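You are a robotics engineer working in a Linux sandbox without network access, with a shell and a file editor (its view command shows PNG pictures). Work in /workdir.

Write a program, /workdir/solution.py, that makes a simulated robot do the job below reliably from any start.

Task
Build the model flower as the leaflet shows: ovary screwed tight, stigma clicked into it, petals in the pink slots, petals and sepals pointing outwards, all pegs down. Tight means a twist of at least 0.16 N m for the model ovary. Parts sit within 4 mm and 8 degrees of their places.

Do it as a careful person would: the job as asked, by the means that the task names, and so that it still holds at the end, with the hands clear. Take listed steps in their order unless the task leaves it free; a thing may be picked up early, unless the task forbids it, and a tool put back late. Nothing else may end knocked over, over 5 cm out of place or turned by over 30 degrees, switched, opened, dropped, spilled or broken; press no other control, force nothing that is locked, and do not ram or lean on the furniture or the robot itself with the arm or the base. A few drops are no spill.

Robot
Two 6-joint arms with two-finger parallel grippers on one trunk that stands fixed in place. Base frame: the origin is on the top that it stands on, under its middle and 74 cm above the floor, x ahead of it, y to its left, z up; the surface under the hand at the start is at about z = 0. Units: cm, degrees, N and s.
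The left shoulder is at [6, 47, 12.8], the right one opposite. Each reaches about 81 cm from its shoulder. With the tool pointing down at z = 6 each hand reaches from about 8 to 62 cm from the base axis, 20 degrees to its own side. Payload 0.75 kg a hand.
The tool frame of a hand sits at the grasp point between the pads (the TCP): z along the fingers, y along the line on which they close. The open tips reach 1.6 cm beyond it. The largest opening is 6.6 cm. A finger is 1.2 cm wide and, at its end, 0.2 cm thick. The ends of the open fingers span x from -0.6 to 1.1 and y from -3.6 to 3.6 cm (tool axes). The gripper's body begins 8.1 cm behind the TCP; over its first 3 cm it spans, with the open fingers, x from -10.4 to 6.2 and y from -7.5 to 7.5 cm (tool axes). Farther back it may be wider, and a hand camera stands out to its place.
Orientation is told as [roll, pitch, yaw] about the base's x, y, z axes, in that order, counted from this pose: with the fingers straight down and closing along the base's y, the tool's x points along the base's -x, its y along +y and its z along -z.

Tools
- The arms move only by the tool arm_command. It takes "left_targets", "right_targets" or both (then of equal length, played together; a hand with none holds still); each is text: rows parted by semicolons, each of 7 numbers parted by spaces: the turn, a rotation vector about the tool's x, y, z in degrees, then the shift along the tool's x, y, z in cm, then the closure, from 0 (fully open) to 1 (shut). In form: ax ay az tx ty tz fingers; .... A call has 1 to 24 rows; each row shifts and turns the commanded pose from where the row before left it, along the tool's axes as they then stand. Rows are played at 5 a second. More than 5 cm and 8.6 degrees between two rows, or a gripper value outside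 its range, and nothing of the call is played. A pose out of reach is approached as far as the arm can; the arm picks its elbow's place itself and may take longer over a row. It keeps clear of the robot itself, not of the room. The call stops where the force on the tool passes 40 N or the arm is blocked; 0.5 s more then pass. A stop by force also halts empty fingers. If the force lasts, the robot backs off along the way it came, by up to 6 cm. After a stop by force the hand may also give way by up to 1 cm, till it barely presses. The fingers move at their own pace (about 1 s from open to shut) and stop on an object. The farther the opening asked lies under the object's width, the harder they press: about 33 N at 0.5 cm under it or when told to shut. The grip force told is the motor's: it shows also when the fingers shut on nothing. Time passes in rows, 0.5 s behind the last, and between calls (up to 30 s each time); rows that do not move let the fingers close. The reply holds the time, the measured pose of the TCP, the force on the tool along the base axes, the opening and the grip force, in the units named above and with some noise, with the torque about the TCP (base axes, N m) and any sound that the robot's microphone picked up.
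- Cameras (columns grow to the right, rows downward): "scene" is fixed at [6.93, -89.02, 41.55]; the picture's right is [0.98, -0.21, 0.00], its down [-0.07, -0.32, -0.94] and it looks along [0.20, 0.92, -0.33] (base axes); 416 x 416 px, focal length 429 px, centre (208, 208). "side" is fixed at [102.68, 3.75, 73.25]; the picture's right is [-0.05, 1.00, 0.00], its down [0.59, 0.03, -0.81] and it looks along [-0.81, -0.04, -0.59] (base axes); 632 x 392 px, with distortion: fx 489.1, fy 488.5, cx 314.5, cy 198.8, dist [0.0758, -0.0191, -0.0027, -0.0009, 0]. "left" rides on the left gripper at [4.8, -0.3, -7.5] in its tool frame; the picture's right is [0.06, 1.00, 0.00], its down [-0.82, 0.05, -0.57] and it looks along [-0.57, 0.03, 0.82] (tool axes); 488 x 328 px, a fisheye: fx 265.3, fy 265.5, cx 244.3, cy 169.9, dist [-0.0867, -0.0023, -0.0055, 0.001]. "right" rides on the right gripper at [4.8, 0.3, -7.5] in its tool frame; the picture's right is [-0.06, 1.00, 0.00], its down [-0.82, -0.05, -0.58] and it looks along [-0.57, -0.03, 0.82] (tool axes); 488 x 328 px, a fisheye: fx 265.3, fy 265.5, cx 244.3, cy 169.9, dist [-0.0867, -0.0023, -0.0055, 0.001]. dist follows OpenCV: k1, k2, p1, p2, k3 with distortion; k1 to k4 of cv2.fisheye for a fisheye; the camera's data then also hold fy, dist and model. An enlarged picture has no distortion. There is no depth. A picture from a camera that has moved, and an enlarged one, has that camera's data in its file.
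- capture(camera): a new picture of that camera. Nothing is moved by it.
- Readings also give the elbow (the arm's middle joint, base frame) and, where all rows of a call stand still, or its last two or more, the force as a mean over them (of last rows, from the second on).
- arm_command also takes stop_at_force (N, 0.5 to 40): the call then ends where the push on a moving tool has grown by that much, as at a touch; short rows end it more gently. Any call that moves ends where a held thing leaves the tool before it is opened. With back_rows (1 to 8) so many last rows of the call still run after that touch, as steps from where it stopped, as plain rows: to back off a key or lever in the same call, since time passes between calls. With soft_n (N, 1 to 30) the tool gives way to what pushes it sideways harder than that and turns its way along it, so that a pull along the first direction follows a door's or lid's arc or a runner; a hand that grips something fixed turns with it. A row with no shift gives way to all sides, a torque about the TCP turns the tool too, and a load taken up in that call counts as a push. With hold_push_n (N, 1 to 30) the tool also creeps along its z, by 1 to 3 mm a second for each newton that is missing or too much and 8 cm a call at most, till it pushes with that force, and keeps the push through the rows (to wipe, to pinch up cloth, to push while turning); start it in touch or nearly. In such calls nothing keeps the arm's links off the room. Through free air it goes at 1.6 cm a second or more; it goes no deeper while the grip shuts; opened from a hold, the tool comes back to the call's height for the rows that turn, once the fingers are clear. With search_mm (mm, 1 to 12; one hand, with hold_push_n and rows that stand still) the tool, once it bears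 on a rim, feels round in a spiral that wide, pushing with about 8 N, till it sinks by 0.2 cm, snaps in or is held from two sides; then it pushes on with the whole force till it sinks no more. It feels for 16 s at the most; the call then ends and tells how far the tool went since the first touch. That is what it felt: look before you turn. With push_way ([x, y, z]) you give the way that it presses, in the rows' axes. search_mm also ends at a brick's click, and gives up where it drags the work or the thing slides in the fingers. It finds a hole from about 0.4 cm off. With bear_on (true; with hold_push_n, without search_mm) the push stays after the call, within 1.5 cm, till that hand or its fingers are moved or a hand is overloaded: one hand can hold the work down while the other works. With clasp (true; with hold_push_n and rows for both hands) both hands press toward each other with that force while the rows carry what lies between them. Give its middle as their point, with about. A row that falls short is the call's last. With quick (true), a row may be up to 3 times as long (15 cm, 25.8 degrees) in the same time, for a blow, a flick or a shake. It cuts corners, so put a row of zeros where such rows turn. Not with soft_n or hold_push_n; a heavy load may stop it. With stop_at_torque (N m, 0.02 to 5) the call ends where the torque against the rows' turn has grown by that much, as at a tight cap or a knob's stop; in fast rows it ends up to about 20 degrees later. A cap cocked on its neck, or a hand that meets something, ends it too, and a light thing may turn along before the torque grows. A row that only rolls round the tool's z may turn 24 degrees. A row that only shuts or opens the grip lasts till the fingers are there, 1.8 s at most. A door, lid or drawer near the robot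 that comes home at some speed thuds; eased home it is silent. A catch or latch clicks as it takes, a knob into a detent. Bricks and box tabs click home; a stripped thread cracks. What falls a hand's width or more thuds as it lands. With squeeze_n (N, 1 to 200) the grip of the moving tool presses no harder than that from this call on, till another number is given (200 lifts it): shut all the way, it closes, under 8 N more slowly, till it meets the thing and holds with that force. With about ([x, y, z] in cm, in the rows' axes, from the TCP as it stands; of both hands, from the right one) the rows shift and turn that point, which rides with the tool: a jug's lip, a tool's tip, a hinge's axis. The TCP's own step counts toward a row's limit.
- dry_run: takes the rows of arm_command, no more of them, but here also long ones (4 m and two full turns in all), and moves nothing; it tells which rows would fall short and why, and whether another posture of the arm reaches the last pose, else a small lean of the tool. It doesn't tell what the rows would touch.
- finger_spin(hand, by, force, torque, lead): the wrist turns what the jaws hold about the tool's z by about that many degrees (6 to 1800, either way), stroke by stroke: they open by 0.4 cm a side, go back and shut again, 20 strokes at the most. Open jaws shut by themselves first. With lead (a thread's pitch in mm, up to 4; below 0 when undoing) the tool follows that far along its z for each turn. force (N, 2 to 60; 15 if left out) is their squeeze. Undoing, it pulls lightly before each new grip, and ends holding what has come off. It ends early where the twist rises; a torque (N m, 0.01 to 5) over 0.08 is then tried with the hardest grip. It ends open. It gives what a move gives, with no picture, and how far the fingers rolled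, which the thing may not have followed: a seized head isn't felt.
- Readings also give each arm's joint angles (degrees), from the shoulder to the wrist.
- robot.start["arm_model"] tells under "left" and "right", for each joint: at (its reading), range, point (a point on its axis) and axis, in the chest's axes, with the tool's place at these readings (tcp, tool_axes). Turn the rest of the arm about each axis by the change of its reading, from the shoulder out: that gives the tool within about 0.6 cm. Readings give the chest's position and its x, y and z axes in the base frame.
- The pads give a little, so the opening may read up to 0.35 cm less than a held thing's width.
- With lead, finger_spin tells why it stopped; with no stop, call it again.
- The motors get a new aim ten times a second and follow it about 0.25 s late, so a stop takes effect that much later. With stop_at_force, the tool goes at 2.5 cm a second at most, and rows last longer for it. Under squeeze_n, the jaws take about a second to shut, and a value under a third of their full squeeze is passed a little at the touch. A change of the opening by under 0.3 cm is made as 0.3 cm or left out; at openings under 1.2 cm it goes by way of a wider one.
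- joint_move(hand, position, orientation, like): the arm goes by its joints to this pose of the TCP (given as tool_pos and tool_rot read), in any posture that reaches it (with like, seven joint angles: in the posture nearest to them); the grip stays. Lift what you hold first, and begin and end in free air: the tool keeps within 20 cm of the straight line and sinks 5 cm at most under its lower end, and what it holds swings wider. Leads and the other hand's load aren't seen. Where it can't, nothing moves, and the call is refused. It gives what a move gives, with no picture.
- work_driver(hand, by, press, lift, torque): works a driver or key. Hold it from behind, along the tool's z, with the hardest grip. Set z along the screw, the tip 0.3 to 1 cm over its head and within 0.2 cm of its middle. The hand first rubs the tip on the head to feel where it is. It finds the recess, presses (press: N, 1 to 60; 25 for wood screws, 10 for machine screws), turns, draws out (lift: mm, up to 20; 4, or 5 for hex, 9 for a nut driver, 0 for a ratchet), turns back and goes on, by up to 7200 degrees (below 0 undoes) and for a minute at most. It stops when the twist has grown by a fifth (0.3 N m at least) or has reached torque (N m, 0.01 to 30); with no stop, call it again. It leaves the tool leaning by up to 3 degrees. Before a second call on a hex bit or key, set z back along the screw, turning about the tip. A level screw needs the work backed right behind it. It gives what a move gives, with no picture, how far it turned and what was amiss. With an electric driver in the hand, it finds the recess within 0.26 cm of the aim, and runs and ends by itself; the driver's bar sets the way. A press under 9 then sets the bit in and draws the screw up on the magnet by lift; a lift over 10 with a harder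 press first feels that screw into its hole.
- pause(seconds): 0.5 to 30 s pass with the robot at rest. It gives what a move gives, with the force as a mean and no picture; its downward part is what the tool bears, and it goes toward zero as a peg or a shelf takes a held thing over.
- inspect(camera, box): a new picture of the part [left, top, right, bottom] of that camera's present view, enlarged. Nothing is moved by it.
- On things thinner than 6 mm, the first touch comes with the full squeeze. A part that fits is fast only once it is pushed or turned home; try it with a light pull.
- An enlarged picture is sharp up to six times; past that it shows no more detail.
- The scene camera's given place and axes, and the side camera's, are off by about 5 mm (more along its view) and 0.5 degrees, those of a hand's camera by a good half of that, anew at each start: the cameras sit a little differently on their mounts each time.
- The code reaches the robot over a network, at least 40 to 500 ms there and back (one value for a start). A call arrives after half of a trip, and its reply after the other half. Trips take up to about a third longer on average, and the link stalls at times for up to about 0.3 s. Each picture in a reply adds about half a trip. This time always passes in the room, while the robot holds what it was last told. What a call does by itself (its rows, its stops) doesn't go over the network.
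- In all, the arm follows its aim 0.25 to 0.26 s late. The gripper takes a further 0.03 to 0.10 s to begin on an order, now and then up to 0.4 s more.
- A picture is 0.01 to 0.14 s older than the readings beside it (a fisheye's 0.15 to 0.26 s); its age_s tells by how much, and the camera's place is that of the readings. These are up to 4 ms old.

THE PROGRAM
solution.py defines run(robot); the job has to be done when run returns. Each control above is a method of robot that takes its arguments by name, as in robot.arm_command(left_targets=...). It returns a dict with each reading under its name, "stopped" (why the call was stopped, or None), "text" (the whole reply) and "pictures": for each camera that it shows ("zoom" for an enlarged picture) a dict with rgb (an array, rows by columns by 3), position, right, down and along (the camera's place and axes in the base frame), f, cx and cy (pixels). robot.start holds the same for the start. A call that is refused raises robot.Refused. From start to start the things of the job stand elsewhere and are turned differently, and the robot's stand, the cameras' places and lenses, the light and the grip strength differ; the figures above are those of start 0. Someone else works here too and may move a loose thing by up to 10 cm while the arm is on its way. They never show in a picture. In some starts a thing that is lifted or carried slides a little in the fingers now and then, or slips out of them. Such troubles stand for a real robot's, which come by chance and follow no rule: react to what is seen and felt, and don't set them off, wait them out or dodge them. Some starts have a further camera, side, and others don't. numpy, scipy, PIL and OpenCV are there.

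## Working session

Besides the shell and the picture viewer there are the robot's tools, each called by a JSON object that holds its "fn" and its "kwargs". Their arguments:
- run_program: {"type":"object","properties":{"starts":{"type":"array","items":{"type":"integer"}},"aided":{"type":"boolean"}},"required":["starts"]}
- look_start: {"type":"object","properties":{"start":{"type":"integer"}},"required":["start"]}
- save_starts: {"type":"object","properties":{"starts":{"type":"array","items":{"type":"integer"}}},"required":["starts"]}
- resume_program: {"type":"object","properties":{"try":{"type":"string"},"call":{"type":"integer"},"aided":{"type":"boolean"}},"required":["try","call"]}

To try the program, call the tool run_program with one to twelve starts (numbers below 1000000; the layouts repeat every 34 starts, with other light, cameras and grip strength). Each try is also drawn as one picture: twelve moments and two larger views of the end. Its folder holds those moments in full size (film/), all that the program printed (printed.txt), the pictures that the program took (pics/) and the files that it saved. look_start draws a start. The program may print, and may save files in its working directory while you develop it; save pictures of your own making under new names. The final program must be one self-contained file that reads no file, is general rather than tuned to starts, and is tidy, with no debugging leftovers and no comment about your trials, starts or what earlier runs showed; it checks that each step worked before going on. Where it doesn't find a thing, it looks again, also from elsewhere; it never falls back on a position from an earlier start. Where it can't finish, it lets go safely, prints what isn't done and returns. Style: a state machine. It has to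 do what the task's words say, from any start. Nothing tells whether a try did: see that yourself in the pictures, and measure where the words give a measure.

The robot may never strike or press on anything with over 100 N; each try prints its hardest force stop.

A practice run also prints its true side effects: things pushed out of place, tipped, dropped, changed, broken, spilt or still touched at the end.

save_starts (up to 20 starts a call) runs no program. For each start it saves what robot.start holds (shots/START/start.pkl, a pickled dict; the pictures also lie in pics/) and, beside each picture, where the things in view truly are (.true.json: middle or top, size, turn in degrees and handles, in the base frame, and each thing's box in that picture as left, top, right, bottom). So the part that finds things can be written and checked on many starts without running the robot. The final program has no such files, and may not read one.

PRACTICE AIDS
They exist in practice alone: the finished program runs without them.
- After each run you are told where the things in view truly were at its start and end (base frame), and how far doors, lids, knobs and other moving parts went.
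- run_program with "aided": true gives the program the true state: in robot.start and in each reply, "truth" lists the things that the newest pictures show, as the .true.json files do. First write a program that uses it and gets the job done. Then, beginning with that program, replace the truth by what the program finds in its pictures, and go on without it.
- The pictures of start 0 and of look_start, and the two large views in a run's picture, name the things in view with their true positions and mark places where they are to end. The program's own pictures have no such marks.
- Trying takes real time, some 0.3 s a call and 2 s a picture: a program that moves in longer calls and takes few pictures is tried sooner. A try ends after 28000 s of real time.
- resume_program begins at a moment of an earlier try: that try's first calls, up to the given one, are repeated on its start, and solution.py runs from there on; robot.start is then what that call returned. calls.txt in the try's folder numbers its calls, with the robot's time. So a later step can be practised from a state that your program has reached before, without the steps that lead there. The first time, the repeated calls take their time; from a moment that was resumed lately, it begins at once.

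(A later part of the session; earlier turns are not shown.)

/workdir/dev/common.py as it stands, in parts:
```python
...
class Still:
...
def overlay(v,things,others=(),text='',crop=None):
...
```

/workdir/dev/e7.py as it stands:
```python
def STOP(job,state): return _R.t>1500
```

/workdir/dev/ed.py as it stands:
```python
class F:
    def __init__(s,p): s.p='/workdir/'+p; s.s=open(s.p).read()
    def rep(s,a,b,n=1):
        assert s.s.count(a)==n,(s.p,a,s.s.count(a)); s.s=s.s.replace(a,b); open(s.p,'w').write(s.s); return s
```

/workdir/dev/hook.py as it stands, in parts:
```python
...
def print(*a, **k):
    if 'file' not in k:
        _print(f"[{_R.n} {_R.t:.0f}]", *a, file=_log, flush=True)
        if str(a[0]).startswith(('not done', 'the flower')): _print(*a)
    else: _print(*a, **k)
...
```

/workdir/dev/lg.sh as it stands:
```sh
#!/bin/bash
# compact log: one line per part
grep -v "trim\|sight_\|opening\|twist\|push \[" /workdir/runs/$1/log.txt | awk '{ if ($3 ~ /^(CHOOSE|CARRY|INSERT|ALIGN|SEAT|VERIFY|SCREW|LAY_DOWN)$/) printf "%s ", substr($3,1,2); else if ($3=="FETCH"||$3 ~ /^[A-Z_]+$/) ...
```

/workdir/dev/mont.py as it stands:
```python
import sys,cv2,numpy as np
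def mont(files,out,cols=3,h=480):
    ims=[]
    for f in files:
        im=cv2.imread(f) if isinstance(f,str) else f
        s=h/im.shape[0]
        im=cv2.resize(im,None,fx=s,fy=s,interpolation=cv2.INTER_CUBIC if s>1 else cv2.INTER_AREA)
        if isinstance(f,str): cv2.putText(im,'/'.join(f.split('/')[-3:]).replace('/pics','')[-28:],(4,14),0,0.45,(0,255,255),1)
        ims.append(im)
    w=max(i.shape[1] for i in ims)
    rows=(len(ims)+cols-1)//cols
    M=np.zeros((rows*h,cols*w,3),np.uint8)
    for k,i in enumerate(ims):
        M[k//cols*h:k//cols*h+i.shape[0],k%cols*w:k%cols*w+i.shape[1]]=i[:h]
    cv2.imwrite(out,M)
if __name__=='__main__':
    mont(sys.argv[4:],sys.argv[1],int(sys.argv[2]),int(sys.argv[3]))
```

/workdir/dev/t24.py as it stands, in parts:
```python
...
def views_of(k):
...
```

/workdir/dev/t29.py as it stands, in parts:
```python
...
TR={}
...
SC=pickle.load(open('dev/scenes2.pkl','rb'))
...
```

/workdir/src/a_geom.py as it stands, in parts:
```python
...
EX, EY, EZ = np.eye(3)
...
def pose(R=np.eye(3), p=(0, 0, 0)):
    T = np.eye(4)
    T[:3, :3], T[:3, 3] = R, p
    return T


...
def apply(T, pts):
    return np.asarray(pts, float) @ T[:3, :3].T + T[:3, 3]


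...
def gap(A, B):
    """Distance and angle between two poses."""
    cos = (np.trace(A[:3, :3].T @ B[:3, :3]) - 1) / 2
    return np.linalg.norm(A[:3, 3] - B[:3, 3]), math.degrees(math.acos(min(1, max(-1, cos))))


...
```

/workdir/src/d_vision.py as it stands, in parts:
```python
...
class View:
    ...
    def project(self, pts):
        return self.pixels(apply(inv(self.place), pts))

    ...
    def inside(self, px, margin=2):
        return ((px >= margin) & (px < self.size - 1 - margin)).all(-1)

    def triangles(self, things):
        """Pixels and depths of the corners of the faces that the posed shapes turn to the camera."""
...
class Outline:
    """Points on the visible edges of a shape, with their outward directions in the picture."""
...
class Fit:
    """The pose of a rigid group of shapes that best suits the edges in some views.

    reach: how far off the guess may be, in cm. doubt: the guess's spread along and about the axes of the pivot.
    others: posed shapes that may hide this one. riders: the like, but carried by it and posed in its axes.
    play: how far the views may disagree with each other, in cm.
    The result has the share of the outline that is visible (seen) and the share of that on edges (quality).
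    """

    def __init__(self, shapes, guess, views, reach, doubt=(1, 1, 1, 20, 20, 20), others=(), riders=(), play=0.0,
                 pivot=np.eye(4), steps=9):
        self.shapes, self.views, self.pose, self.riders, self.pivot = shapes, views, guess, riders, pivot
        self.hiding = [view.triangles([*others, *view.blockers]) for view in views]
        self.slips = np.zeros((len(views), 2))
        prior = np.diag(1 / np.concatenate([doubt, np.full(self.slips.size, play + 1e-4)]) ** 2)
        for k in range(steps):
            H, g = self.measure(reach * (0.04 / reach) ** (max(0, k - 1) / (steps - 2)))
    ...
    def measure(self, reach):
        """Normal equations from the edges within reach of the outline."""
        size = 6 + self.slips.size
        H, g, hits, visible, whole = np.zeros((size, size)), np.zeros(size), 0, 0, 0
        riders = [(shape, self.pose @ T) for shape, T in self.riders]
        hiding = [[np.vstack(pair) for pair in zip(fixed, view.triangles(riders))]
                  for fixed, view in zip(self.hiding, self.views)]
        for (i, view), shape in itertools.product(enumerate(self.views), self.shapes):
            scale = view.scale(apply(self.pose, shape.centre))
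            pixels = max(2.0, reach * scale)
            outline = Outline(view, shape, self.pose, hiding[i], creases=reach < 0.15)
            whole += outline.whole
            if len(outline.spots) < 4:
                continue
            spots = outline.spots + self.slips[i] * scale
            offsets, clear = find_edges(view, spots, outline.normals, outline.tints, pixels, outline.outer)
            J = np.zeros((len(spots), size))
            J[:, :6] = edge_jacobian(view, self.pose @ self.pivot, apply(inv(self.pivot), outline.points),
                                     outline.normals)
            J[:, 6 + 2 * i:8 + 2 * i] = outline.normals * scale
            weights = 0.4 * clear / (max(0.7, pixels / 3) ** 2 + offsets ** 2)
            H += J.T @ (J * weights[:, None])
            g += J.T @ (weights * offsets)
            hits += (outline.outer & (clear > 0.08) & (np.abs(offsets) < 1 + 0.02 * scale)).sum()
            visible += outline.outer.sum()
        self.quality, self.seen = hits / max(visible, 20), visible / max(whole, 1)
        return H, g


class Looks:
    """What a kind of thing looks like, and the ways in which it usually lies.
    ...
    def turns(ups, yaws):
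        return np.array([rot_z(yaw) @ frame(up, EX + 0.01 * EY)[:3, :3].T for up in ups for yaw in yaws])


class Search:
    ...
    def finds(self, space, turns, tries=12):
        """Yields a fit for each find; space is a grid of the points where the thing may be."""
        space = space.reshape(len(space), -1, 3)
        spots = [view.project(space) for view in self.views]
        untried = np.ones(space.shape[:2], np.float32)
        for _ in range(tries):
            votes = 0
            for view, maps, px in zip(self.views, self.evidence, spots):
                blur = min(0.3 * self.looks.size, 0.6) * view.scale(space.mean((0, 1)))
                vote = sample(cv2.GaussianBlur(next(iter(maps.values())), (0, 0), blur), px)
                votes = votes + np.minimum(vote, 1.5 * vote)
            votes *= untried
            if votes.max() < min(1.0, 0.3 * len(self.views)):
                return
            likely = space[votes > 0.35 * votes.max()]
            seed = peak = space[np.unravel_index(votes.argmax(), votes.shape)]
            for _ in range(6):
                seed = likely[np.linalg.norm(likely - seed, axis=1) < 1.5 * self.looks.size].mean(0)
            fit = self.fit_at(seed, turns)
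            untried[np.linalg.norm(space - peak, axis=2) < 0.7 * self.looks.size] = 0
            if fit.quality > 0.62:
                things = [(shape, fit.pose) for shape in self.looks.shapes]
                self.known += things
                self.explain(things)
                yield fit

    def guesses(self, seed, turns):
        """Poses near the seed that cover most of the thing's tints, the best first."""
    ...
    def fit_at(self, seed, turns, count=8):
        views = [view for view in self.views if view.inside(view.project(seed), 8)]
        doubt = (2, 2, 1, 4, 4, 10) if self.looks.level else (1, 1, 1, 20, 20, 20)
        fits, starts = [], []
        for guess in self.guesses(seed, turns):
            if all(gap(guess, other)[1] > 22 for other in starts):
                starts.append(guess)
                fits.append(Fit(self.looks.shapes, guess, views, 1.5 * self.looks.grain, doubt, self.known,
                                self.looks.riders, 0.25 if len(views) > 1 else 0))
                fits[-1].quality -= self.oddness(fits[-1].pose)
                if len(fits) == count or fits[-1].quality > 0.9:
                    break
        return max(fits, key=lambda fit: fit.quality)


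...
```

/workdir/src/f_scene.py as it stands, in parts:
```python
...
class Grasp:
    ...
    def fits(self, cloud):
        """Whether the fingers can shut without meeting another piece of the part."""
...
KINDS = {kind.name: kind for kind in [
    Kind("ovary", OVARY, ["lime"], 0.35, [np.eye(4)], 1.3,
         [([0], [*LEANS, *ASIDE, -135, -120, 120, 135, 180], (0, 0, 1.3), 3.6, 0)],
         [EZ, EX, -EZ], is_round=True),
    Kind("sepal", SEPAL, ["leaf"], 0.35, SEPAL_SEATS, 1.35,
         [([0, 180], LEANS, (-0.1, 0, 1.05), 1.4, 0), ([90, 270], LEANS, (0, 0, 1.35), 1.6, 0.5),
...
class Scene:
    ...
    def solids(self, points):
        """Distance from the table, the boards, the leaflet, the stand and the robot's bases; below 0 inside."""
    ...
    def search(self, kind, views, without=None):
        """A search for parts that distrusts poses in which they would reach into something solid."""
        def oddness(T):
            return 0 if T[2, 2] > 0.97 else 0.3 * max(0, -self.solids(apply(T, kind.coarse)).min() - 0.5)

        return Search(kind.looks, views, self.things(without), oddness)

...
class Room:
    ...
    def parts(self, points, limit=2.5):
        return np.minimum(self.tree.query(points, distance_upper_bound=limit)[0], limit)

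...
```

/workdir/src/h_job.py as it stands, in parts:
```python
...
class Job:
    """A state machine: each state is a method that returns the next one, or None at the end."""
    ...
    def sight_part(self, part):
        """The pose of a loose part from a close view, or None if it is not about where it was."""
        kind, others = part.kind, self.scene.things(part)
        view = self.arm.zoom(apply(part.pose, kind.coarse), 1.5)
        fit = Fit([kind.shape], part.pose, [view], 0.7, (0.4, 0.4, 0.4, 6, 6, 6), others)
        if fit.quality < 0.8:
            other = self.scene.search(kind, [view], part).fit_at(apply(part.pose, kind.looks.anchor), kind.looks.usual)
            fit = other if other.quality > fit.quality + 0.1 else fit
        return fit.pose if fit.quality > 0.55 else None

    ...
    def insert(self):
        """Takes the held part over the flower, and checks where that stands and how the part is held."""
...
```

```bash
cd /workdir; cat > dev/t30.py <<'EOF'
from t29 import *
k=int(sys.argv[1]); P,Lf,B,loose,st=SC[k]; V=views_of(k); job=Job(Still(st)); sc=job.scene; sc.stand,sc.boards=P,B; K=KINDS['sepal']
V=[v for v in V[:5]] if V[0].place[1,3]<0 else V[5:]
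out=[]
for c in np.array(sys.argv[2:],float).reshape(-1,3):
    S=sc.search(K,V); views=[v for v in V if v.inside(v.project(c),8)]; starts=[]; fits=[]
    for g in S.guesses(c,K.looks.usual):
        if all(gap(g,o)[1]>22 for o in starts):
            starts.append(g); f=Fit(K.looks.shapes,g,views,1.5*K.looks.grain,(1,1,1,20,20,20),S.known,(),.25); fits.append(f)
            print(c,'guess',g[2,:3],'->',f.pose[2,:3],apply(f.pose,K.shape.centre),round(f.quality,2),round(f.seen,2),'sunk',round(sc.solids(apply(f.pose,K.coarse)).min(),2))
            if len(fits)==8: break
    f=max(fits,key=lambda f:f.quality)
    out.append(np.hstack([overlay(v,[(K.shape,f.pose)],crop=1.8) if v in views and Outline(v,K.shape,f.pose,v.triangles(v.blockers),240,True).spots.shape[0]>3 else np.zeros((320,320,3),np.uint8) for v in V]))
cv2.imwrite('view/a.png',np.vstack(out))
EOF
OMP_NUM_THREADS=1 python3 dev/t30.py 29 11.8 -30.5 .9 27.9 -31.2 2.3; cp view/a.png view/b.png;  OMP_NUM_THREADS=1 python3 dev/t30.py 1 42.2 -47.6 1.5; python3 dev/mont.py view/c.png 1 0 view/b.png view/a.png 2>/dev/null || python3 -c "
import cv2,numpy as np
cv2.imwrite('view/c.png',np.vstack([cv2.imread('view/b.png'),cv2.imread('view/a.png')]))"
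```

```text
[ 11.8 -30.5   0.9] guess [-0.3  0.   0.9] -> [-0.3 -0.   0.9] [ 12.2 -30.6   0.7] 0.88 0.86 sunk -0.16
[ 11.8 -30.5   0.9] guess [-0.2  0.  -1. ] -> [-0.3  0.  -1. ] [ 12.3 -30.7   1.4] 0.87 0.85 sunk 0.17
[ 11.8 -30.5   0.9] guess [0. 0. 1.] -> [-0.3 -0.   0.9] [ 12.1 -30.6   0.7] 0.87 0.86 sunk -0.18
[ 11.8 -30.5   0.9] guess [0. 0. 1.] -> [-0.  -0.2  1. ] [ 12.1 -30.4   0.2] 0.35 0.84 sunk -1.32
[ 11.8 -30.5   0.9] guess [-0.3  0.   0.9] -> [-0.2 -0.1  1. ] [ 12.1 -30.4   0.2] 0.38 0.84 sunk -0.93
[ 11.8 -30.5   0.9] guess [-0.2  0.  -1. ] -> [-0.2  0.2 -0.9] [ 11.9 -30.5   1.5] 0.4 0.83 sunk 0.43
[ 11.8 -30.5   0.9] guess [0.2 0.9 0.3] -> [0.3 0.9 0.4] [ 11.1 -30.2   0.9] 0.34 0.87 sunk -0.86
[ 11.8 -30.5   0.9] guess [1. 0. 0.] -> [ 1. -0. -0.] [ 12.9 -30.7   2. ] 0.38 0.83 sunk -1.36
[ 27.9 -31.2   2.3] guess [-0.3  0.   0.9] -> [-0.  0.  1.] [ 28.3 -31.3   2. ] 0.79 0.63 sunk -1.37
[ 27.9 -31.2   2.3] guess [-0.2  0.  -1. ] -> [-0.1  0.  -1. ] [ 28.4 -31.2   2.8] 0.75 0.64 sunk -0.44
[ 27.9 -31.2   2.3] guess [0. 0. 1.] -> [-0. -0.  1.] [ 28.4 -31.2   2.4] 0.44 0.64 sunk -1.02
[ 27.9 -31.2   2.3] guess [0. 0. 1.] -> [-0.  -0.1  1. ] [ 28.4 -31.3   1.9] 0.81 0.63 sunk -1.45
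[ 27.9 -31.2   2.3] guess [-0.3  0.   0.9] -> [-0.5  0.   0.9] [ 28.4 -31.3   2. ] 0.43 0.55 sunk -1.1
[ 27.9 -31.2   2.3] guess [-0.2  0.  -1. ] -> [-0.1 -0.1 -1. ] [ 27.6 -31.2   2.8] 0.34 0.68 sunk -0.34
[ 27.9 -31.2   2.3] guess [0.2 0.9 0.3] -> [0.  0.6 0.8] [ 28.5 -30.9   1.8] 0.7 0.46 sunk -1.44
[ 27.9 -31.2   2.3] guess [0. 0. 1.] -> [-0.  0.  1.] [ 28.4 -31.2   1.8] 0.78 0.59 sunk -1.6
[ 42.2 -47.6   1.5] guess [ 0.2 -1.   0. ] -> [ 0.2 -1.  -0. ] [ 42.3 -48.1   1.1] 0.57 0.83 sunk -0.43
[ 42.2 -47.6   1.5] guess [0.2 1.  0. ] -> [0.3 1.  0. ] [ 42.2 -48.6   1.1] 0.39 0.81 sunk -0.42
[ 42.2 -47.6   1.5] guess [-0.3  0.   0.9] -> [-0.4 -0.2  0.9] [ 43.2 -48.4   0.6] 0.26 0.81 sunk -0.53
[ 42.2 -47.6   1.5] guess [ 0.2 -0.9  0.3] -> [ 0.2 -1.   0.1] [ 42.4 -48.    1. ] 0.54 0.82 sunk -0.43
[ 42.2 -47.6   1.5] guess [1. 0. 0.] -> [ 1.  -0.  -0.1] [ 43.4 -48.3   3.1] 0.31 0.7 sunk -0.4
[ 42.2 -47.6   1.5] guess [1. 0. 0.] -> [ 1.   0.  -0.1] [ 42.9 -48.3   3.2] 0.27 0.72 sunk -0.26
[ 42.2 -47.6   1.5] guess [-0.2  0.  -1. ] -> [-0.3 -0.1 -1. ] [ 43.4 -48.3   1.5] 0.22 0.8 sunk 0.3
[ 42.2 -47.6   1.5] guess [1. 0. 0.] -> [ 1.  -0.1 -0.1] [ 43.6 -48.3   2.8] 0.26 0.7 sunk -0.62
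```

View /workdir/view/c.png

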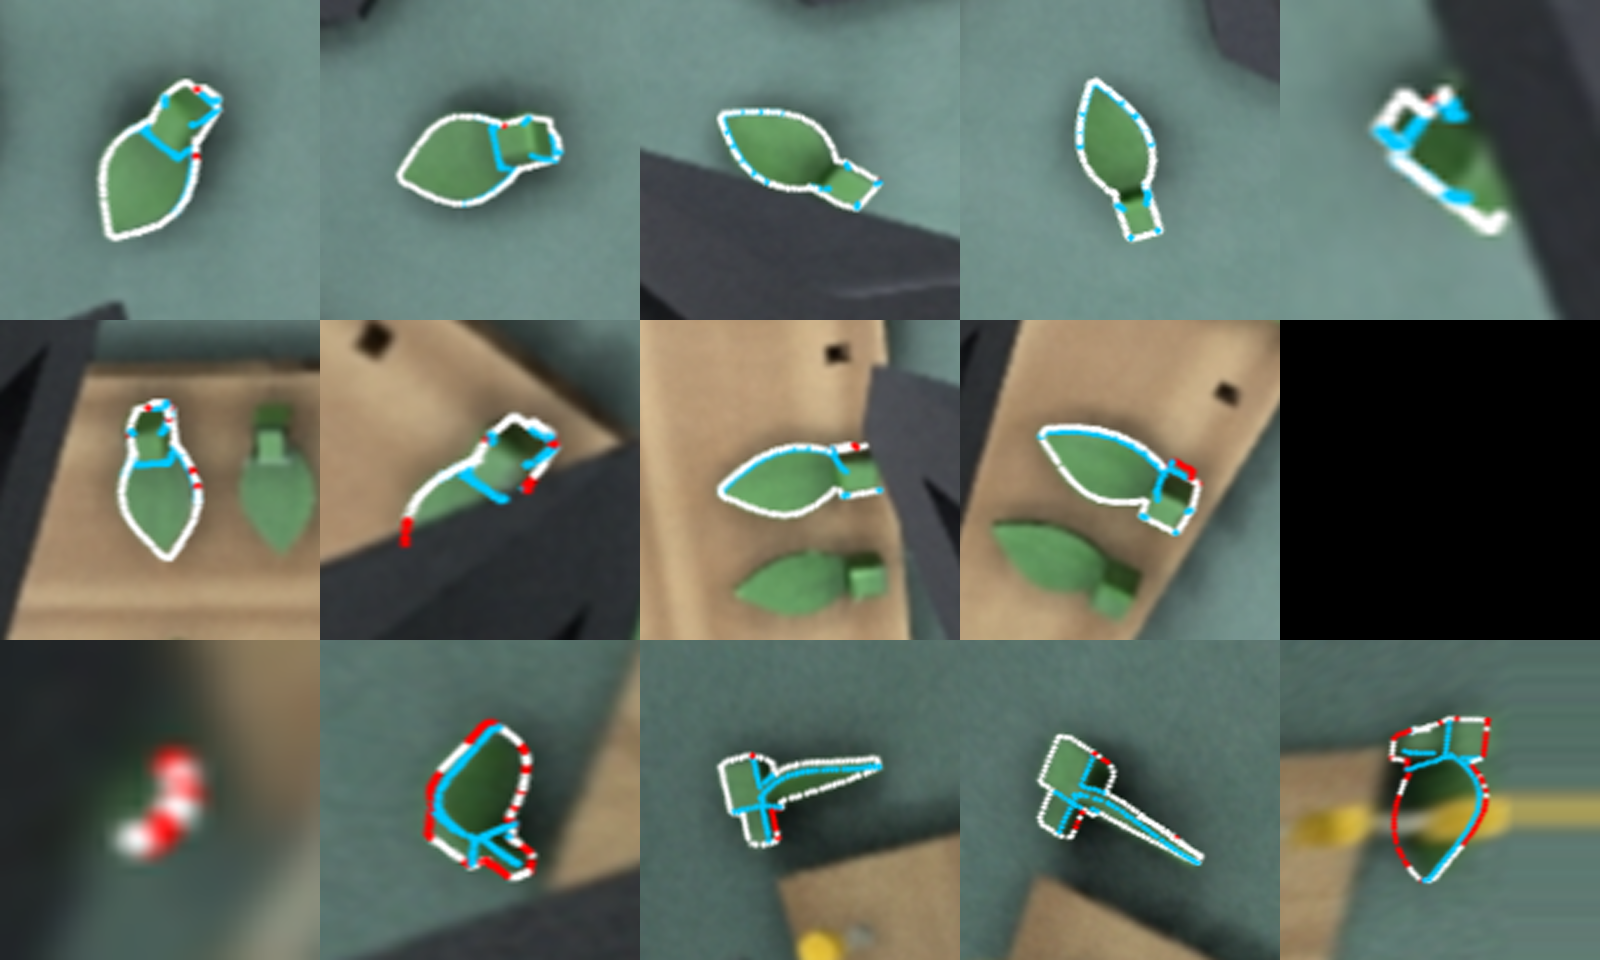

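```bash
cd /workdir && python3 - <<'EOF'
import sys; sys.path.insert(0,'dev')
from ed import F
d=F('src/d_vision.py')
d.rep('''        H, g, hits, visible, whole = np.zeros((size, size)), np.zeros(size), 0, 0, 0
''','''        H, g, hits, visible, whole = np.zeros((size, size)), np.zeros(size), np.zeros(2), np.zeros(2), 0
''')
d.rep('''            hits += (outline.outer & (clear > 0.08) & (np.abs(offsets) < 1 + 0.02 * scale)).sum()
            visible += outline.outer.sum()
        self.quality, self.seen = hits / max(visible, 20), visible / max(whole, 1)
''','''            hits += np.bincount(outline.outer, (clear > 0.08) & (np.abs(offsets) < 1 + 0.02 * scale), 2)
            visible += np.bincount(outline.outer, minlength=2)
        (self.detail, self.quality), self.seen = hits / np.maximum(visible, 20), visible[1] / max(whole, 1)
''')
EOF
cat > dev/t31.py <<'EOF'
from t29 import *
def one(k):
    P,Lf,B,loose,st=SC[k]; V=views_of(k); job=Job(Still(st)); sc=job.scene; sc.stand,sc.boards=P,B; K=KINDS['sepal']
    V=[v for v in V[:5]] if V[0].place[1,3]<0 else V[5:]; S=sc.search(K,V); s=f'{k}: '
    for n,c,t in TR[k]:
        if n!='sepal' or 60<t<120: continue
        views=[v for v in V if v.inside(v.project(c),8)]; r=[]
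        for ups in ([EZ,K.rests[0]],[K.rests[4]]):
            fits=[Fit(K.looks.shapes,g,views,1.5*K.looks.grain,(1,1,1,20,20,20),S.known,(),.25) for g in S.guesses(c,Looks.turns(ups,range(0,360,15)))[:2]]
            r.append(max(fits,key=lambda f:f.quality))
        if t>120: r=r[::-1]
        s+=f"{'FLIP ' if t>120 else ''}{r[0].quality-r[1].quality:+.2f}/{r[0].detail-r[1].detail:+.2f}  "
    return s
for s in Pool(2).imap(one,[0,3,6,8,9,15,19,28,29,32]): print(s)
EOF
OMP_NUM_THREADS=1 python3 dev/t31.py
```

```text
0: +0.07/+0.19  +0.06/+0.36  +0.05/+0.33  +0.04/+0.18  +0.07/+0.13  
3: +0.17/+0.41  +0.14/+0.08  +0.05/+0.22  +0.19/+0.31  
6: +0.14/+0.13  +0.06/+0.24  +0.06/+0.23  FLIP +0.09/+0.03  
8: +0.09/+0.19  +0.05/+0.26  +0.06/+0.24  +0.07/+0.25  +0.09/+0.16  
9: +0.01/+0.17  +0.11/+0.40  +0.01/+0.39  +0.06/+0.04  +0.09/+0.10  
15: -0.01/+0.42  +0.10/+0.37  -0.01/+0.31  +0.12/+0.10  +0.10/+0.26  
19: +0.11/+0.35  +0.09/+0.37  +0.08/+0.44  +0.01/+0.15  +0.19/+0.32  
28: +0.01/+0.39  +0.06/+0.23  +0.09/+0.19  FLIP +0.16/-0.04  +0.11/+0.18  
29: +0.02/+0.22  +0.06/+0.42  +0.08/+0.23  +0.12/+0.06  +0.13/+0.31  
32: +0.14/+0.18  +0.08/+0.22  -0.00/+0.37  +0.05/+0.44  +0.06/+0.21  
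```

```bash
cd /workdir && python3 - <<'EOF'
import sys; sys.path.insert(0,'dev')
from ed import F
d=F('src/d_vision.py')
d.rep('''        (self.detail, self.quality), self.seen = hits / np.maximum(visible, 20), visible[1] / max(whole, 1)
''','''        detail, self.quality = hits / np.maximum(visible, 20)
        self.merit, self.seen = self.quality + 0.4 * detail, visible[1] / max(whole, 1)
''')
d.rep('''    The result has the share of the outline that is visible (seen) and the share of that on edges (quality).
''','''    The result has the share of the outline that is visible (seen) and the share of that on edges (quality).
    Its merit also counts the edges within the outline, which tell a part from its mirror image.
''')
d.rep('''                fits[-1].quality -= self.oddness(fits[-1].pose)
                if len(fits) == count or fits[-1].quality > 0.9:
                    break
        return max(fits, key=lambda fit: fit.quality)
''','''                if len(fits) == count or self.looks.level and fits[-1].quality > 0.9:
                    break
        return max(fits, key=lambda fit: fit.merit - self.oddness(fit.pose))
''')
d.rep('''            if fit.quality > 0.62:
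''','''            if fit.quality > (0.62 if self.looks.level else 0.55):
''')
F('src/h_job.py').rep('other.quality > fit.quality + 0.1 else','other.merit > fit.merit + 0.1 else')
EOF
time OMP_NUM_THREADS=1 python3 dev/t29.py
```

```text
0:  22s | 1:  22s | 2:  22s | 3:  21s | 4:  19s | 5:  19s | 6:  20s | 7:  20s | 8:  20s | 9:  20s | 10:  21s | 11:  22s | 12:  22s | 13:  21s | 14:  21s | 15:  21s | 16:  22s | 17:  22s | 18:  21s | 19:  22s | 20:  21s | 21:  22s | 22:  22s | 23:  21s | 24:  21s | 25:  20s | 26:  21s | 27:  21s | 28:  24s | 29:  24s | 30:  24s | 31:  24s | 32:  23s | 33:  23s | 
real	6m14.248s
user	11m56.344s
sys	0m13.414s
```

```bash
cd /workdir
dev/build.sh dev/e7.py; (OMP_NUM_THREADS=1 nohup python3 dev/t19.py > dev/t19.out 2>&1 &)
```

```text
2112 solution.py
```

{"fn": "run_program", "kwargs": {"starts": [35,36,37,40,43,65]}}

```text
start 35: the program ran to its end; ended at 833 s after 513 calls; force stops 0; side effects: none; picture: runs/026_start35/film.png
truly, at the start (base frame, cm): flower model stand middle [34.4, 0.9, 6.3], turned -15.0 degrees; model petal middle [26.2, 39.5, 1.4], turned -174.0 degrees; model sepal middle [30.8, -19.5, 2.0], turned -179.0 degrees; model stamen middle [41.5, -21.5, 4.8], turned -90.0 degrees; model petal middle [27.1, 29.5, 2.8], turned -91.0 degrees; model sepal middle [42.2, -47.6, 1.5], turned -5.0 degrees; model stamen middle [41.5, -26.5, 4.8], turned -90.0 degrees; model petal middle [26.9, 20.9, 2.8], turned -91.0 degrees; model sepal middle [8.2, -30.2, 0.9], turned 92.0 degrees; model stamen middle [41.5, -31.5, 4.8], turned -90.0 degrees; model petal middle [38.4, 37.8, 2.8], turned -91.0 degrees; model sepal middle [15.9, -36.9, 0.9], turned 102.0 degrees; model stamen middle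 [41.5, -36.5, 4.8], turned -90.0 degrees; model petal middle [38.1, 29.2, 2.8], turned -91.0 degrees; model sepal middle [22.0, -44.8, 1.9], turned -136.0 degrees; model stamen middle [41.5, -41.5, 4.8], turned -90.0 degrees
truly, at the end (base frame, cm): flower model stand middle [33.9, 0.8, 6.3], turned -19.0 degrees; model petal middle [36.5, -7.7, 12.2], turned -163.0 degrees; model sepal middle [25.6, 1.1, 11.4], turned 89.0 degrees; model stamen middle [36.6, -1.2, 14.2], turned 19.0 degrees; model petal middle [36.9, 9.3, 12.2], turned -19.0 degrees; model sepal middle [40.8, 5.5, 11.4], turned -55.0 degrees; model stamen middle [33.0, 4.0, 14.2], turned 127.0 degrees; model petal middle [26.8, 6.2, 12.2], turned 53.0 degrees; model sepal middle [40.5, -4.2, 11.4], turned -127.0 degrees; model stamen middle [36.6, 2.7, 14.2], turned 59.0 degrees; model petal middle [26.5, -4.2, 12.2], turned 125.0 degrees; model sepal middle [31.6, 8.8, 11.4], turned 17.0 degrees; model stamen middle [33.7, -2.8, 11.8], turned -78.0 degrees; model petal middle [42.9, 0.6, 12.2], turned -91.0 degrees; model sepal middle [31.2, -7.0, 11.4], turned 161.0 degrees; model stamen middle [30.6, 0.9, 14.2], turned 58.0 degrees
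the flower is built
t 833.3 calls 513 pics 144

start 36: the program ran to its end; ended at 822 s after 588 calls; force stops 0; side effects: none; picture: runs/026_start36/film.png
truly, at the start (base frame, cm): flower model stand middle [28.3, 1.1, 6.3], turned -132.0 degrees; model petal middle [27.5, 37.1, 2.8], turned -90.0 degrees; model sepal middle [27.3, -18.6, 2.0], turned -92.0 degrees; model stamen middle [42.7, -19.2, 4.8], turned -92.0 degrees; model petal middle [27.5, 28.5, 2.8], turned -90.0 degrees; model sepal middle [27.2, -23.6, 2.0], turned -92.0 degrees; model stamen middle [42.6, -24.2, 4.8], turned -92.0 degrees; model petal middle [27.5, 19.9, 2.8], turned -90.0 degrees; model sepal middle [18.0, -28.6, 0.9], turned 179.0 degrees; model stamen middle [42.4, -29.2, 4.8], turned -92.0 degrees; model petal middle [38.5, 37.1, 2.8], turned -90.0 degrees; model sepal middle [26.8, -33.6, 2.0], turned -92.0 degrees; model stamen middle [42.2, -34.2, 4.8], turned -92.0 degrees; model petal middle [38.5, 28.5, 2.8], turned -90.0 degrees; model sepal middle [45.7, -41.2, 1.5], turned 88.0 degrees; model stamen middle [42.0, -39.2, 4.8], turned -92.0 degrees
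truly, at the end (base frame, cm): flower model stand middle [28.2, 1.1, 6.3], turned -133.0 degrees; model petal middle [36.0, 5.4, 12.2], turned -61.0 degrees; model sepal middle [29.8, -7.0, 11.4], turned -169.0 degrees; model stamen middle [25.3, -0.5, 14.2], turned 163.0 degrees; model petal middle [19.3, 2.2, 12.2], turned 83.0 degrees; model sepal middle [21.0, -2.9, 11.4], turned 119.0 degrees; model stamen middle [28.8, -2.1, 14.2], turned -21.0 degrees; model petal middle [34.8, -5.0, 12.2], turned -133.0 degrees; model sepal middle [31.7, 8.6, 11.4], turned -25.0 degrees; model stamen middle [31.5, 0.7, 14.2], turned -53.0 degrees; model petal middle [24.4, -7.0, 12.2], turned 155.0 degrees; model sepal middle [36.4, 0.1, 11.4], turned -97.0 degrees; model stamen middle [25.8, 3.3, 14.2], turned -58.0 degrees; model petal middle [26.5, 9.9, 12.2], turned 11.0 degrees; model sepal middle [22.1, 6.7, 11.4], turned 47.0 degrees; model stamen middle [29.6, 4.1, 14.2], turned -177.0 degrees
the flower is built
t 822.0 calls 588 pics 158

start 37: the program ran to its end; ended at 1340 s after 895 calls; force stops 0; side effects: none; picture: runs/026_start37/film.png
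truly, at the start (base frame, cm): flower model stand middle [30.3, 5.7, 6.3], turned -121.0 degrees; model petal middle [24.1, 43.0, 2.8], turned -100.0 degrees; model sepal middle [28.6, -14.0, 2.0], turned -138.0 degrees; model stamen middle [36.5, -16.5, 4.8], turned -90.0 degrees; model petal middle [22.7, 34.5, 2.8], turned -100.0 degrees; model sepal middle [21.1, -21.5, 2.0], turned -90.0 degrees; model stamen middle [36.5, -21.5, 4.8], turned -90.0 degrees; model petal middle [21.2, 26.0, 2.8], turned -100.0 degrees; model sepal middle [4.8, -23.5, 0.9], turned 65.0 degrees; model stamen middle [36.5, -26.5, 4.8], turned -90.0 degrees; model petal middle [39.4, 43.2, 1.4], turned 169.0 degrees; model sepal middle [11.6, -30.7, 0.9], turned 0.0 degrees; model stamen middle [36.5, -31.5, 4.8], turned -90.0 degrees; model petal middle [33.5, 32.7, 2.8], turned -100.0 degrees; model sepal middle [36.1, -41.6, 1.5], turned 6.0 degrees; model stamen middle [36.5, -36.5, 4.8], turned -90.0 degrees
truly, at the end (base frame, cm): flower model stand middle [30.3, 5.9, 6.3], turned -167.0 degrees; model petal middle [23.5, 11.7, 12.2], turned 49.0 degrees; model sepal middle [22.0, 6.6, 11.4], turned 85.0 degrees; model stamen middle [26.9, 6.1, 14.2], turned 132.0 degrees; model petal middle [33.8, 14.1, 12.2], turned -23.0 degrees; model sepal middle [28.4, 14.0, 11.4], turned 13.0 degrees; model stamen middle [32.8, 3.7, 14.2], turned -175.0 degrees; model petal middle [39.2, 5.1, 12.2], turned -95.0 degrees; model sepal middle [37.4, 10.1, 11.4], turned -59.0 degrees; model stamen middle [28.8, 3.4, 11.8], turned -160.0 degrees; model petal middle [32.3, -2.8, 12.2], turned -167.0 degrees; model sepal middle [36.5, 0.4, 11.4], turned -131.0 degrees; model stamen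 middle [33.1, 7.5, 14.2], turned -135.0 degrees; model petal middle [22.6, 1.3, 12.2], turned 121.0 degrees; model sepal middle [27.0, -1.8, 11.4], turned 157.0 degrees; model stamen middle [29.5, 9.1, 14.2], turned -30.0 degrees
the flower is built
t 1339.9 calls 895 pics 229

start 40: the program ran to its end; ended at 880 s after 552 calls; force stops 0; side effects: none; picture: runs/026_start40/film.png
truly, at the start (base frame, cm): flower model stand middle [27.7, -2.2, 6.3], turned 85.0 degrees; model petal middle [25.6, 41.5, 1.4], turned -125.0 degrees; model sepal middle [23.8, -16.5, 1.5], turned 164.0 degrees; model stamen middle [43.6, -19.6, 4.8], turned -86.0 degrees; model petal middle [26.9, 28.8, 2.8], turned -94.0 degrees; model sepal middle [28.6, -25.7, 2.0], turned -86.0 degrees; model stamen middle [44.0, -24.6, 4.8], turned -86.0 degrees; model petal middle [26.4, 20.2, 2.8], turned -94.0 degrees; model sepal middle [14.2, -34.9, 0.9], turned 69.0 degrees; model stamen middle [44.3, -29.6, 4.8], turned -86.0 degrees; model petal middle [38.4, 36.7, 2.8], turned -94.0 degrees; model sepal middle [10.4, -28.1, 0.9], turned 102.0 degrees; model stamen middle [44.7, -34.6, 4.8], turned -86.0 degrees; model petal middle [37.9, 28.1, 2.8], turned -94.0 degrees; model sepal middle [36.7, -47.9, 1.2], turned 105.0 degrees; model stamen middle [45.0, -39.6, 4.8], turned -86.0 degrees
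truly, at the end (base frame, cm): flower model stand middle [27.7, -2.2, 6.3], turned 84.0 degrees; model petal middle [34.4, -8.1, 12.2], turned -132.0 degrees; model sepal middle [21.6, 3.4, 11.4], turned 48.0 degrees; model stamen middle [24.8, -3.8, 14.2], turned 155.0 degrees; model petal middle [35.5, 2.3, 12.2], turned -60.0 degrees; model sepal middle [20.5, -6.3, 11.4], turned 120.0 degrees; model stamen middle [31.0, -2.5, 14.2], turned 45.0 degrees; model petal middle [25.9, 6.6, 12.2], turned 12.0 degrees; model sepal middle [29.5, -10.3, 11.4], turned -168.0 degrees; model stamen middle [28.4, -5.4, 14.2], turned -28.0 degrees; model petal middle [24.1, -10.4, 12.2], turned 156.0 degrees; model sepal middle [36.0, -3.0, 11.4], turned -96.0 degrees; model stamen middle [29.0, 0.8, 14.2], turned -110.0 degrees; model petal middle [18.8, -1.3, 12.2], turned 84.0 degrees; model sepal middle [31.1, 5.4, 11.4], turned -24.0 degrees; model stamen middle [25.2, 0.0, 14.2], turned -127.0 degrees
the flower is built
t 880.0 calls 552 pics 135

start 43: the program ran to its end; ended at 914 s after 601 calls; force stops 0; side effects: none; picture: runs/026_start43/film.png
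truly, at the start (base frame, cm): flower model stand middle [35.4, -2.7, 6.3], turned -117.0 degrees; model petal middle [22.4, 40.2, 1.4], turned 146.0 degrees; model sepal middle [26.1, -21.5, 2.0], turned -90.0 degrees; model stamen middle [41.5, -21.5, 4.8], turned -90.0 degrees; model petal middle [25.1, 29.2, 2.8], turned -87.0 degrees; model sepal middle [26.1, -26.5, 2.0], turned -90.0 degrees; model stamen middle [41.5, -26.5, 4.8], turned -90.0 degrees; model petal middle [27.5, 17.0, 1.4], turned -49.0 degrees; model sepal middle [26.1, -31.5, 2.0], turned -90.0 degrees; model stamen middle [41.5, -31.5, 4.8], turned -90.0 degrees; model petal middle [35.6, 38.4, 2.8], turned -87.0 degrees; model sepal middle [16.9, -30.4, 0.9], turned -100.0 degrees; model stamen middle [41.5, -36.5, 4.8], turned -90.0 degrees; model petal middle [36.0, 29.8, 2.8], turned -87.0 degrees; model sepal middle [26.1, -41.5, 2.0], turned -90.0 degrees; model stamen middle [41.5, -41.5, 4.8], turned -90.0 degrees
truly, at the end (base frame, cm): flower model stand middle [35.5, -2.8, 6.3], turned -118.0 degrees; model petal middle [41.9, 3.4, 12.2], turned -46.0 degrees; model sepal middle [29.5, -8.6, 11.4], turned 134.0 degrees; model stamen middle [33.1, -5.1, 14.2], turned 60.0 degrees; model petal middle [31.5, 5.2, 12.2], turned 26.0 degrees; model sepal middle [28.1, 1.1, 11.4], turned 62.0 degrees; model stamen middle [38.8, -2.4, 14.2], turned 25.0 degrees; model petal middle [43.4, -7.0, 12.2], turned -118.0 degrees; model sepal middle [36.9, 5.3, 11.4], turned -10.0 degrees; model stamen middle [36.9, -5.8, 14.2], turned 177.0 degrees; model petal middle [26.6, -4.1, 12.2], turned 98.0 degrees; model sepal middle [43.7, -1.7, 11.4], turned -82.0 degrees; model stamen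 middle [32.5, -1.3, 14.2], turned 108.0 degrees; model petal middle [33.9, -11.6, 12.2], turned 170.0 degrees; model sepal middle [39.1, -10.3, 11.4], turned -154.0 degrees; model stamen middle [36.0, 0.4, 14.2], turned -169.0 degrees
the flower is built
t 914.1 calls 601 pics 153

start 65: the program ran to its end; ended at 888 s after 588 calls; force stops 1, the hardest at 47 N; side effects: none; picture: runs/026_start65/film.png
truly, at the start (base frame, cm): flower model stand middle [32.3, -1.9, 6.3], turned -6.0 degrees; model petal middle [26.6, 34.0, 2.8], turned -85.0 degrees; model sepal middle [26.6, -20.7, 2.0], turned -91.0 degrees; model stamen middle [42.1, -20.9, 4.8], turned -91.0 degrees; model petal middle [27.4, 25.5, 2.8], turned -85.0 degrees; model sepal middle [26.6, -25.7, 2.0], turned -91.0 degrees; model stamen middle [42.0, -25.9, 4.8], turned -91.0 degrees; model petal middle [28.1, 16.9, 2.8], turned -85.0 degrees; model sepal middle [9.2, -26.5, 0.9], turned 88.0 degrees; model stamen middle [41.9, -30.9, 4.8], turned -91.0 degrees; model petal middle [37.6, 35.0, 2.8], turned -85.0 degrees; model sepal middle [12.8, -33.6, 0.9], turned 77.0 degrees; model stamen middle [41.8, -35.9, 4.8], turned -91.0 degrees; model petal middle [38.3, 26.4, 2.8], turned -85.0 degrees; model sepal middle [26.4, -40.7, 2.0], turned -91.0 degrees; model stamen middle [41.8, -40.9, 4.8], turned -91.0 degrees
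truly, at the end (base frame, cm): flower model stand middle [32.8, -0.4, 6.3], turned -75.0 degrees; model petal middle [24.4, 2.7, 12.2], turned 69.0 degrees; model sepal middle [24.7, -2.5, 11.4], turned 105.0 degrees; model stamen middle [29.7, -1.3, 14.2], turned 170.0 degrees; model petal middle [33.3, 8.5, 12.2], turned -3.0 degrees; model sepal middle [28.3, 6.5, 11.4], turned 33.0 degrees; model stamen middle [31.0, 2.4, 14.2], turned -116.0 degrees; model petal middle [37.6, -7.9, 12.2], turned -147.0 degrees; model sepal middle [38.0, 6.0, 11.4], turned -39.0 degrees; model stamen middle [34.9, 2.2, 14.2], turned -173.0 degrees; model petal middle [41.4, 1.9, 12.2], turned -75.0 degrees; model sepal middle [32.3, -8.7, 11.4], turned 177.0 degrees; model stamen middle [32.6, -3.7, 14.2], turned 43.0 degrees; model petal middle [27.2, -7.4, 12.2], turned 141.0 degrees; model sepal middle [40.5, -3.4, 11.4], turned -111.0 degrees; model stamen middle [35.8, -1.6, 14.2], turned 40.0 degrees
not done: stigma not clicked in
t 887.5 calls 588 pics 166
```

```bash
cd /workdir; cat dev/t19.out | grep -c . ; grep "NONE" dev/t19.out; dev/lg.sh 026_start35 260
```

```text
34
6 [54, 50] | sep r90/120:14.8R r90/50:6.6 NONE[(([ 24., -17.,   2.]), ([ 0.2, -1. , -0. ]))] (8s)

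[0 0] CALIBRATE {  cal [34.56 0.6 11.2 0. 0. 38.29] [-0.18 -0.15 0.08 1.25 -1.12 2. ] [ 0.65 -0.11 0.2 -3.26 0.18 0.41]} 
[30 46] SURVEY {  cpu 20.56} {  missing {} boards 2 leaflet True} CH 
[51 83] FETCH ovary [46.4 18.5  1.6] [ 0.9  0.  -0.4] left 0/105 7.4 RELAY CA LA CH 
[66 123] FETCH ovary [15.5 14.   1.8] [ 1.  0. -0.] left 0/50 1.95  CA IN AL SE {  ovary seated 0.36} VE CH SC SC SC SC 
[106 213] STOPPED stopped in row 5 (left hand): the torque grew by the amount asked; the commanded pose is now the measured one 
[106 213] TIGHTEN CH 
[117 228] FETCH sepal [ 15.8 -37.1   0.9] [-0.3 -0.   0.9] right -180/20 3.98  CA IN AL SE {  sepal seated 0.02} VE CH 
[134 255] FETCH sepal [ 31.  -19.8   2. ] [0.1 0.  1. ] right 0/0 0.01  CA IN AL SE {  sepal seated 0.08} VE CH 
[150 281] FETCH sepal [ 21.9 -45.1   2. ] [0.1 0.1 1. ] right 0/40 3.0  CA IN AL SE {  sepal seated 0.09} VE CH 
[166 306] FETCH sepal [  8.2 -30.3   0.9] [-0.3  0.   0.9] right 0/10 0.42  CA IN AL SE {  sepal seated 0.03} VE CH 
[184 336] FETCH sepal [ 42.1 -48.    1.5] [ 0.2 -1.  -0. ] right -90/50 5.16  CA IN AL SE {  sepal seated -0.02} VE CH 
[203 365] FETCH petal [27.2 20.6  2.8] [-0.  0.  1.] left 0/0 0.05  CA IN AL SE {  petal seated 0.09} VE CH 
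[221 393] FETCH petal [26.6 39.3  1.4] [-0.3 -0.1  0.9] left 0/20 0.31  CA IN AL SE {  petal seated 0.17} VE CH 
[240 420] FETCH petal [38.6 37.4  2.7] [-0.1 -0.   1. ] left 0/10 0.17  CA IN AL SE {  petal seated 0.09} VE CH 
[264 453] FETCH petal [38.5 28.8  2.8] [-0.1 -0.   1. ] left 0/10 0.19  CA IN AL SE {  petal seated 0.11} VE CH 
[281 478] FETCH petal [27.5 29.3  2.8] [-0.1  0.   1. ] left 0/0 0.0  CA IN AL SE {  petal seated 0.03} VE CH 
[298 501] FETCH stigma [ 35.  -31.9   3.7] [-0.  0.  1.] right 0/10 0.18  CA IN 
[308 516] GIVE_BACK LA CH 
[313 524] FETCH stigma [ 34.9 -31.9   4.9] [ 0. -0.  1.] right 0/30 1.55  CA IN AL SE {  stigma seated 0.29} VE CH 
[343 559] PRESS 
[359 582] SOUND heard: snap CH 
[362 586] FETCH stamen [ 41.6 -31.9   4.8] [0. 0. 1.] right 0/20 2.3  CA IN AL SE {  stamen seated 0.07} VE CH 
[381 616] FETCH stamen [ 41.6 -26.9   4.8] [0. 0. 1.] right 0/20 1.56  CA IN AL SE {  stamen seated 0.02} VE CH 
[398 643] FETCH stamen [ 41.7 -21.9   4.8] [ 0. -0.  1.] right 0/0 0.04  CA IN AL IN 
[410 662] GIVE_BACK LA CH 
[415 672] FETCH stamen [ 40.5 -20.7   7.3] [ 0.6 -0.   0.8] right 0/20 1.11  CH 
[417 675] FETCH stamen [ 41.5 -37.    4.8] [-0. -0.  1.] right 0/0 0.04  CA IN AL SE {  stamen seated -0.41} VE 
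[437 704] INSPECT {  fitted Counter({'sepal': 5, 'petal': 5, 'stamen': 3, 'ovary': 1, 'stigma': 1}) loose [('stamen', array([ 41.6, -42. , 4.8])), ('stamen', array([ 42.6, -17.1, 5.5]))]} CH 
[449 724] FETCH stamen [ 41.6 -42.    4.8] [0. 0. 1.] right 0/10 0.08  CA IN AL SE {  stamen seated 0.02} VE CH 
[468 756] FETCH stamen [ 42.6 -17.1   5.5] [ 0.7  0.  -0.7] right 0/90 10.11 RELAY CH 
[470 761] FETCH stamen [ 42.4 -19.8  -0.4] [-0.1 -0.   1. ] right 0/20 1.18  CH 
[472 765] FETCH stamen [ 42.6 -16.    2.4] [ 1. -0.  0.] right 0/50 3.98  
[474 768] SURVEY {  missing {} boards 2 leaflet True} CH 
[485 783] FETCH stamen [ 43.  -16.3   1.5] [0.9 0.  0.3] right 0/50 3.21  CA IN AL SE {  stamen seated -0.01} VE CH 
[501 809] INSPECT {  fitted Counter({'sepal': 5, 'petal': 5, 'stamen': 5, 'ovary': 1, 'stigma': 1}) loose []} CH 
[512 827] FINISH {  the flower is built} {  fitted Counter({'sepal': 5, 'petal': 5, 'stamen': 5, 'ovary': 1, 'stigma': 1}) loose []} 
[513 833] END 
```

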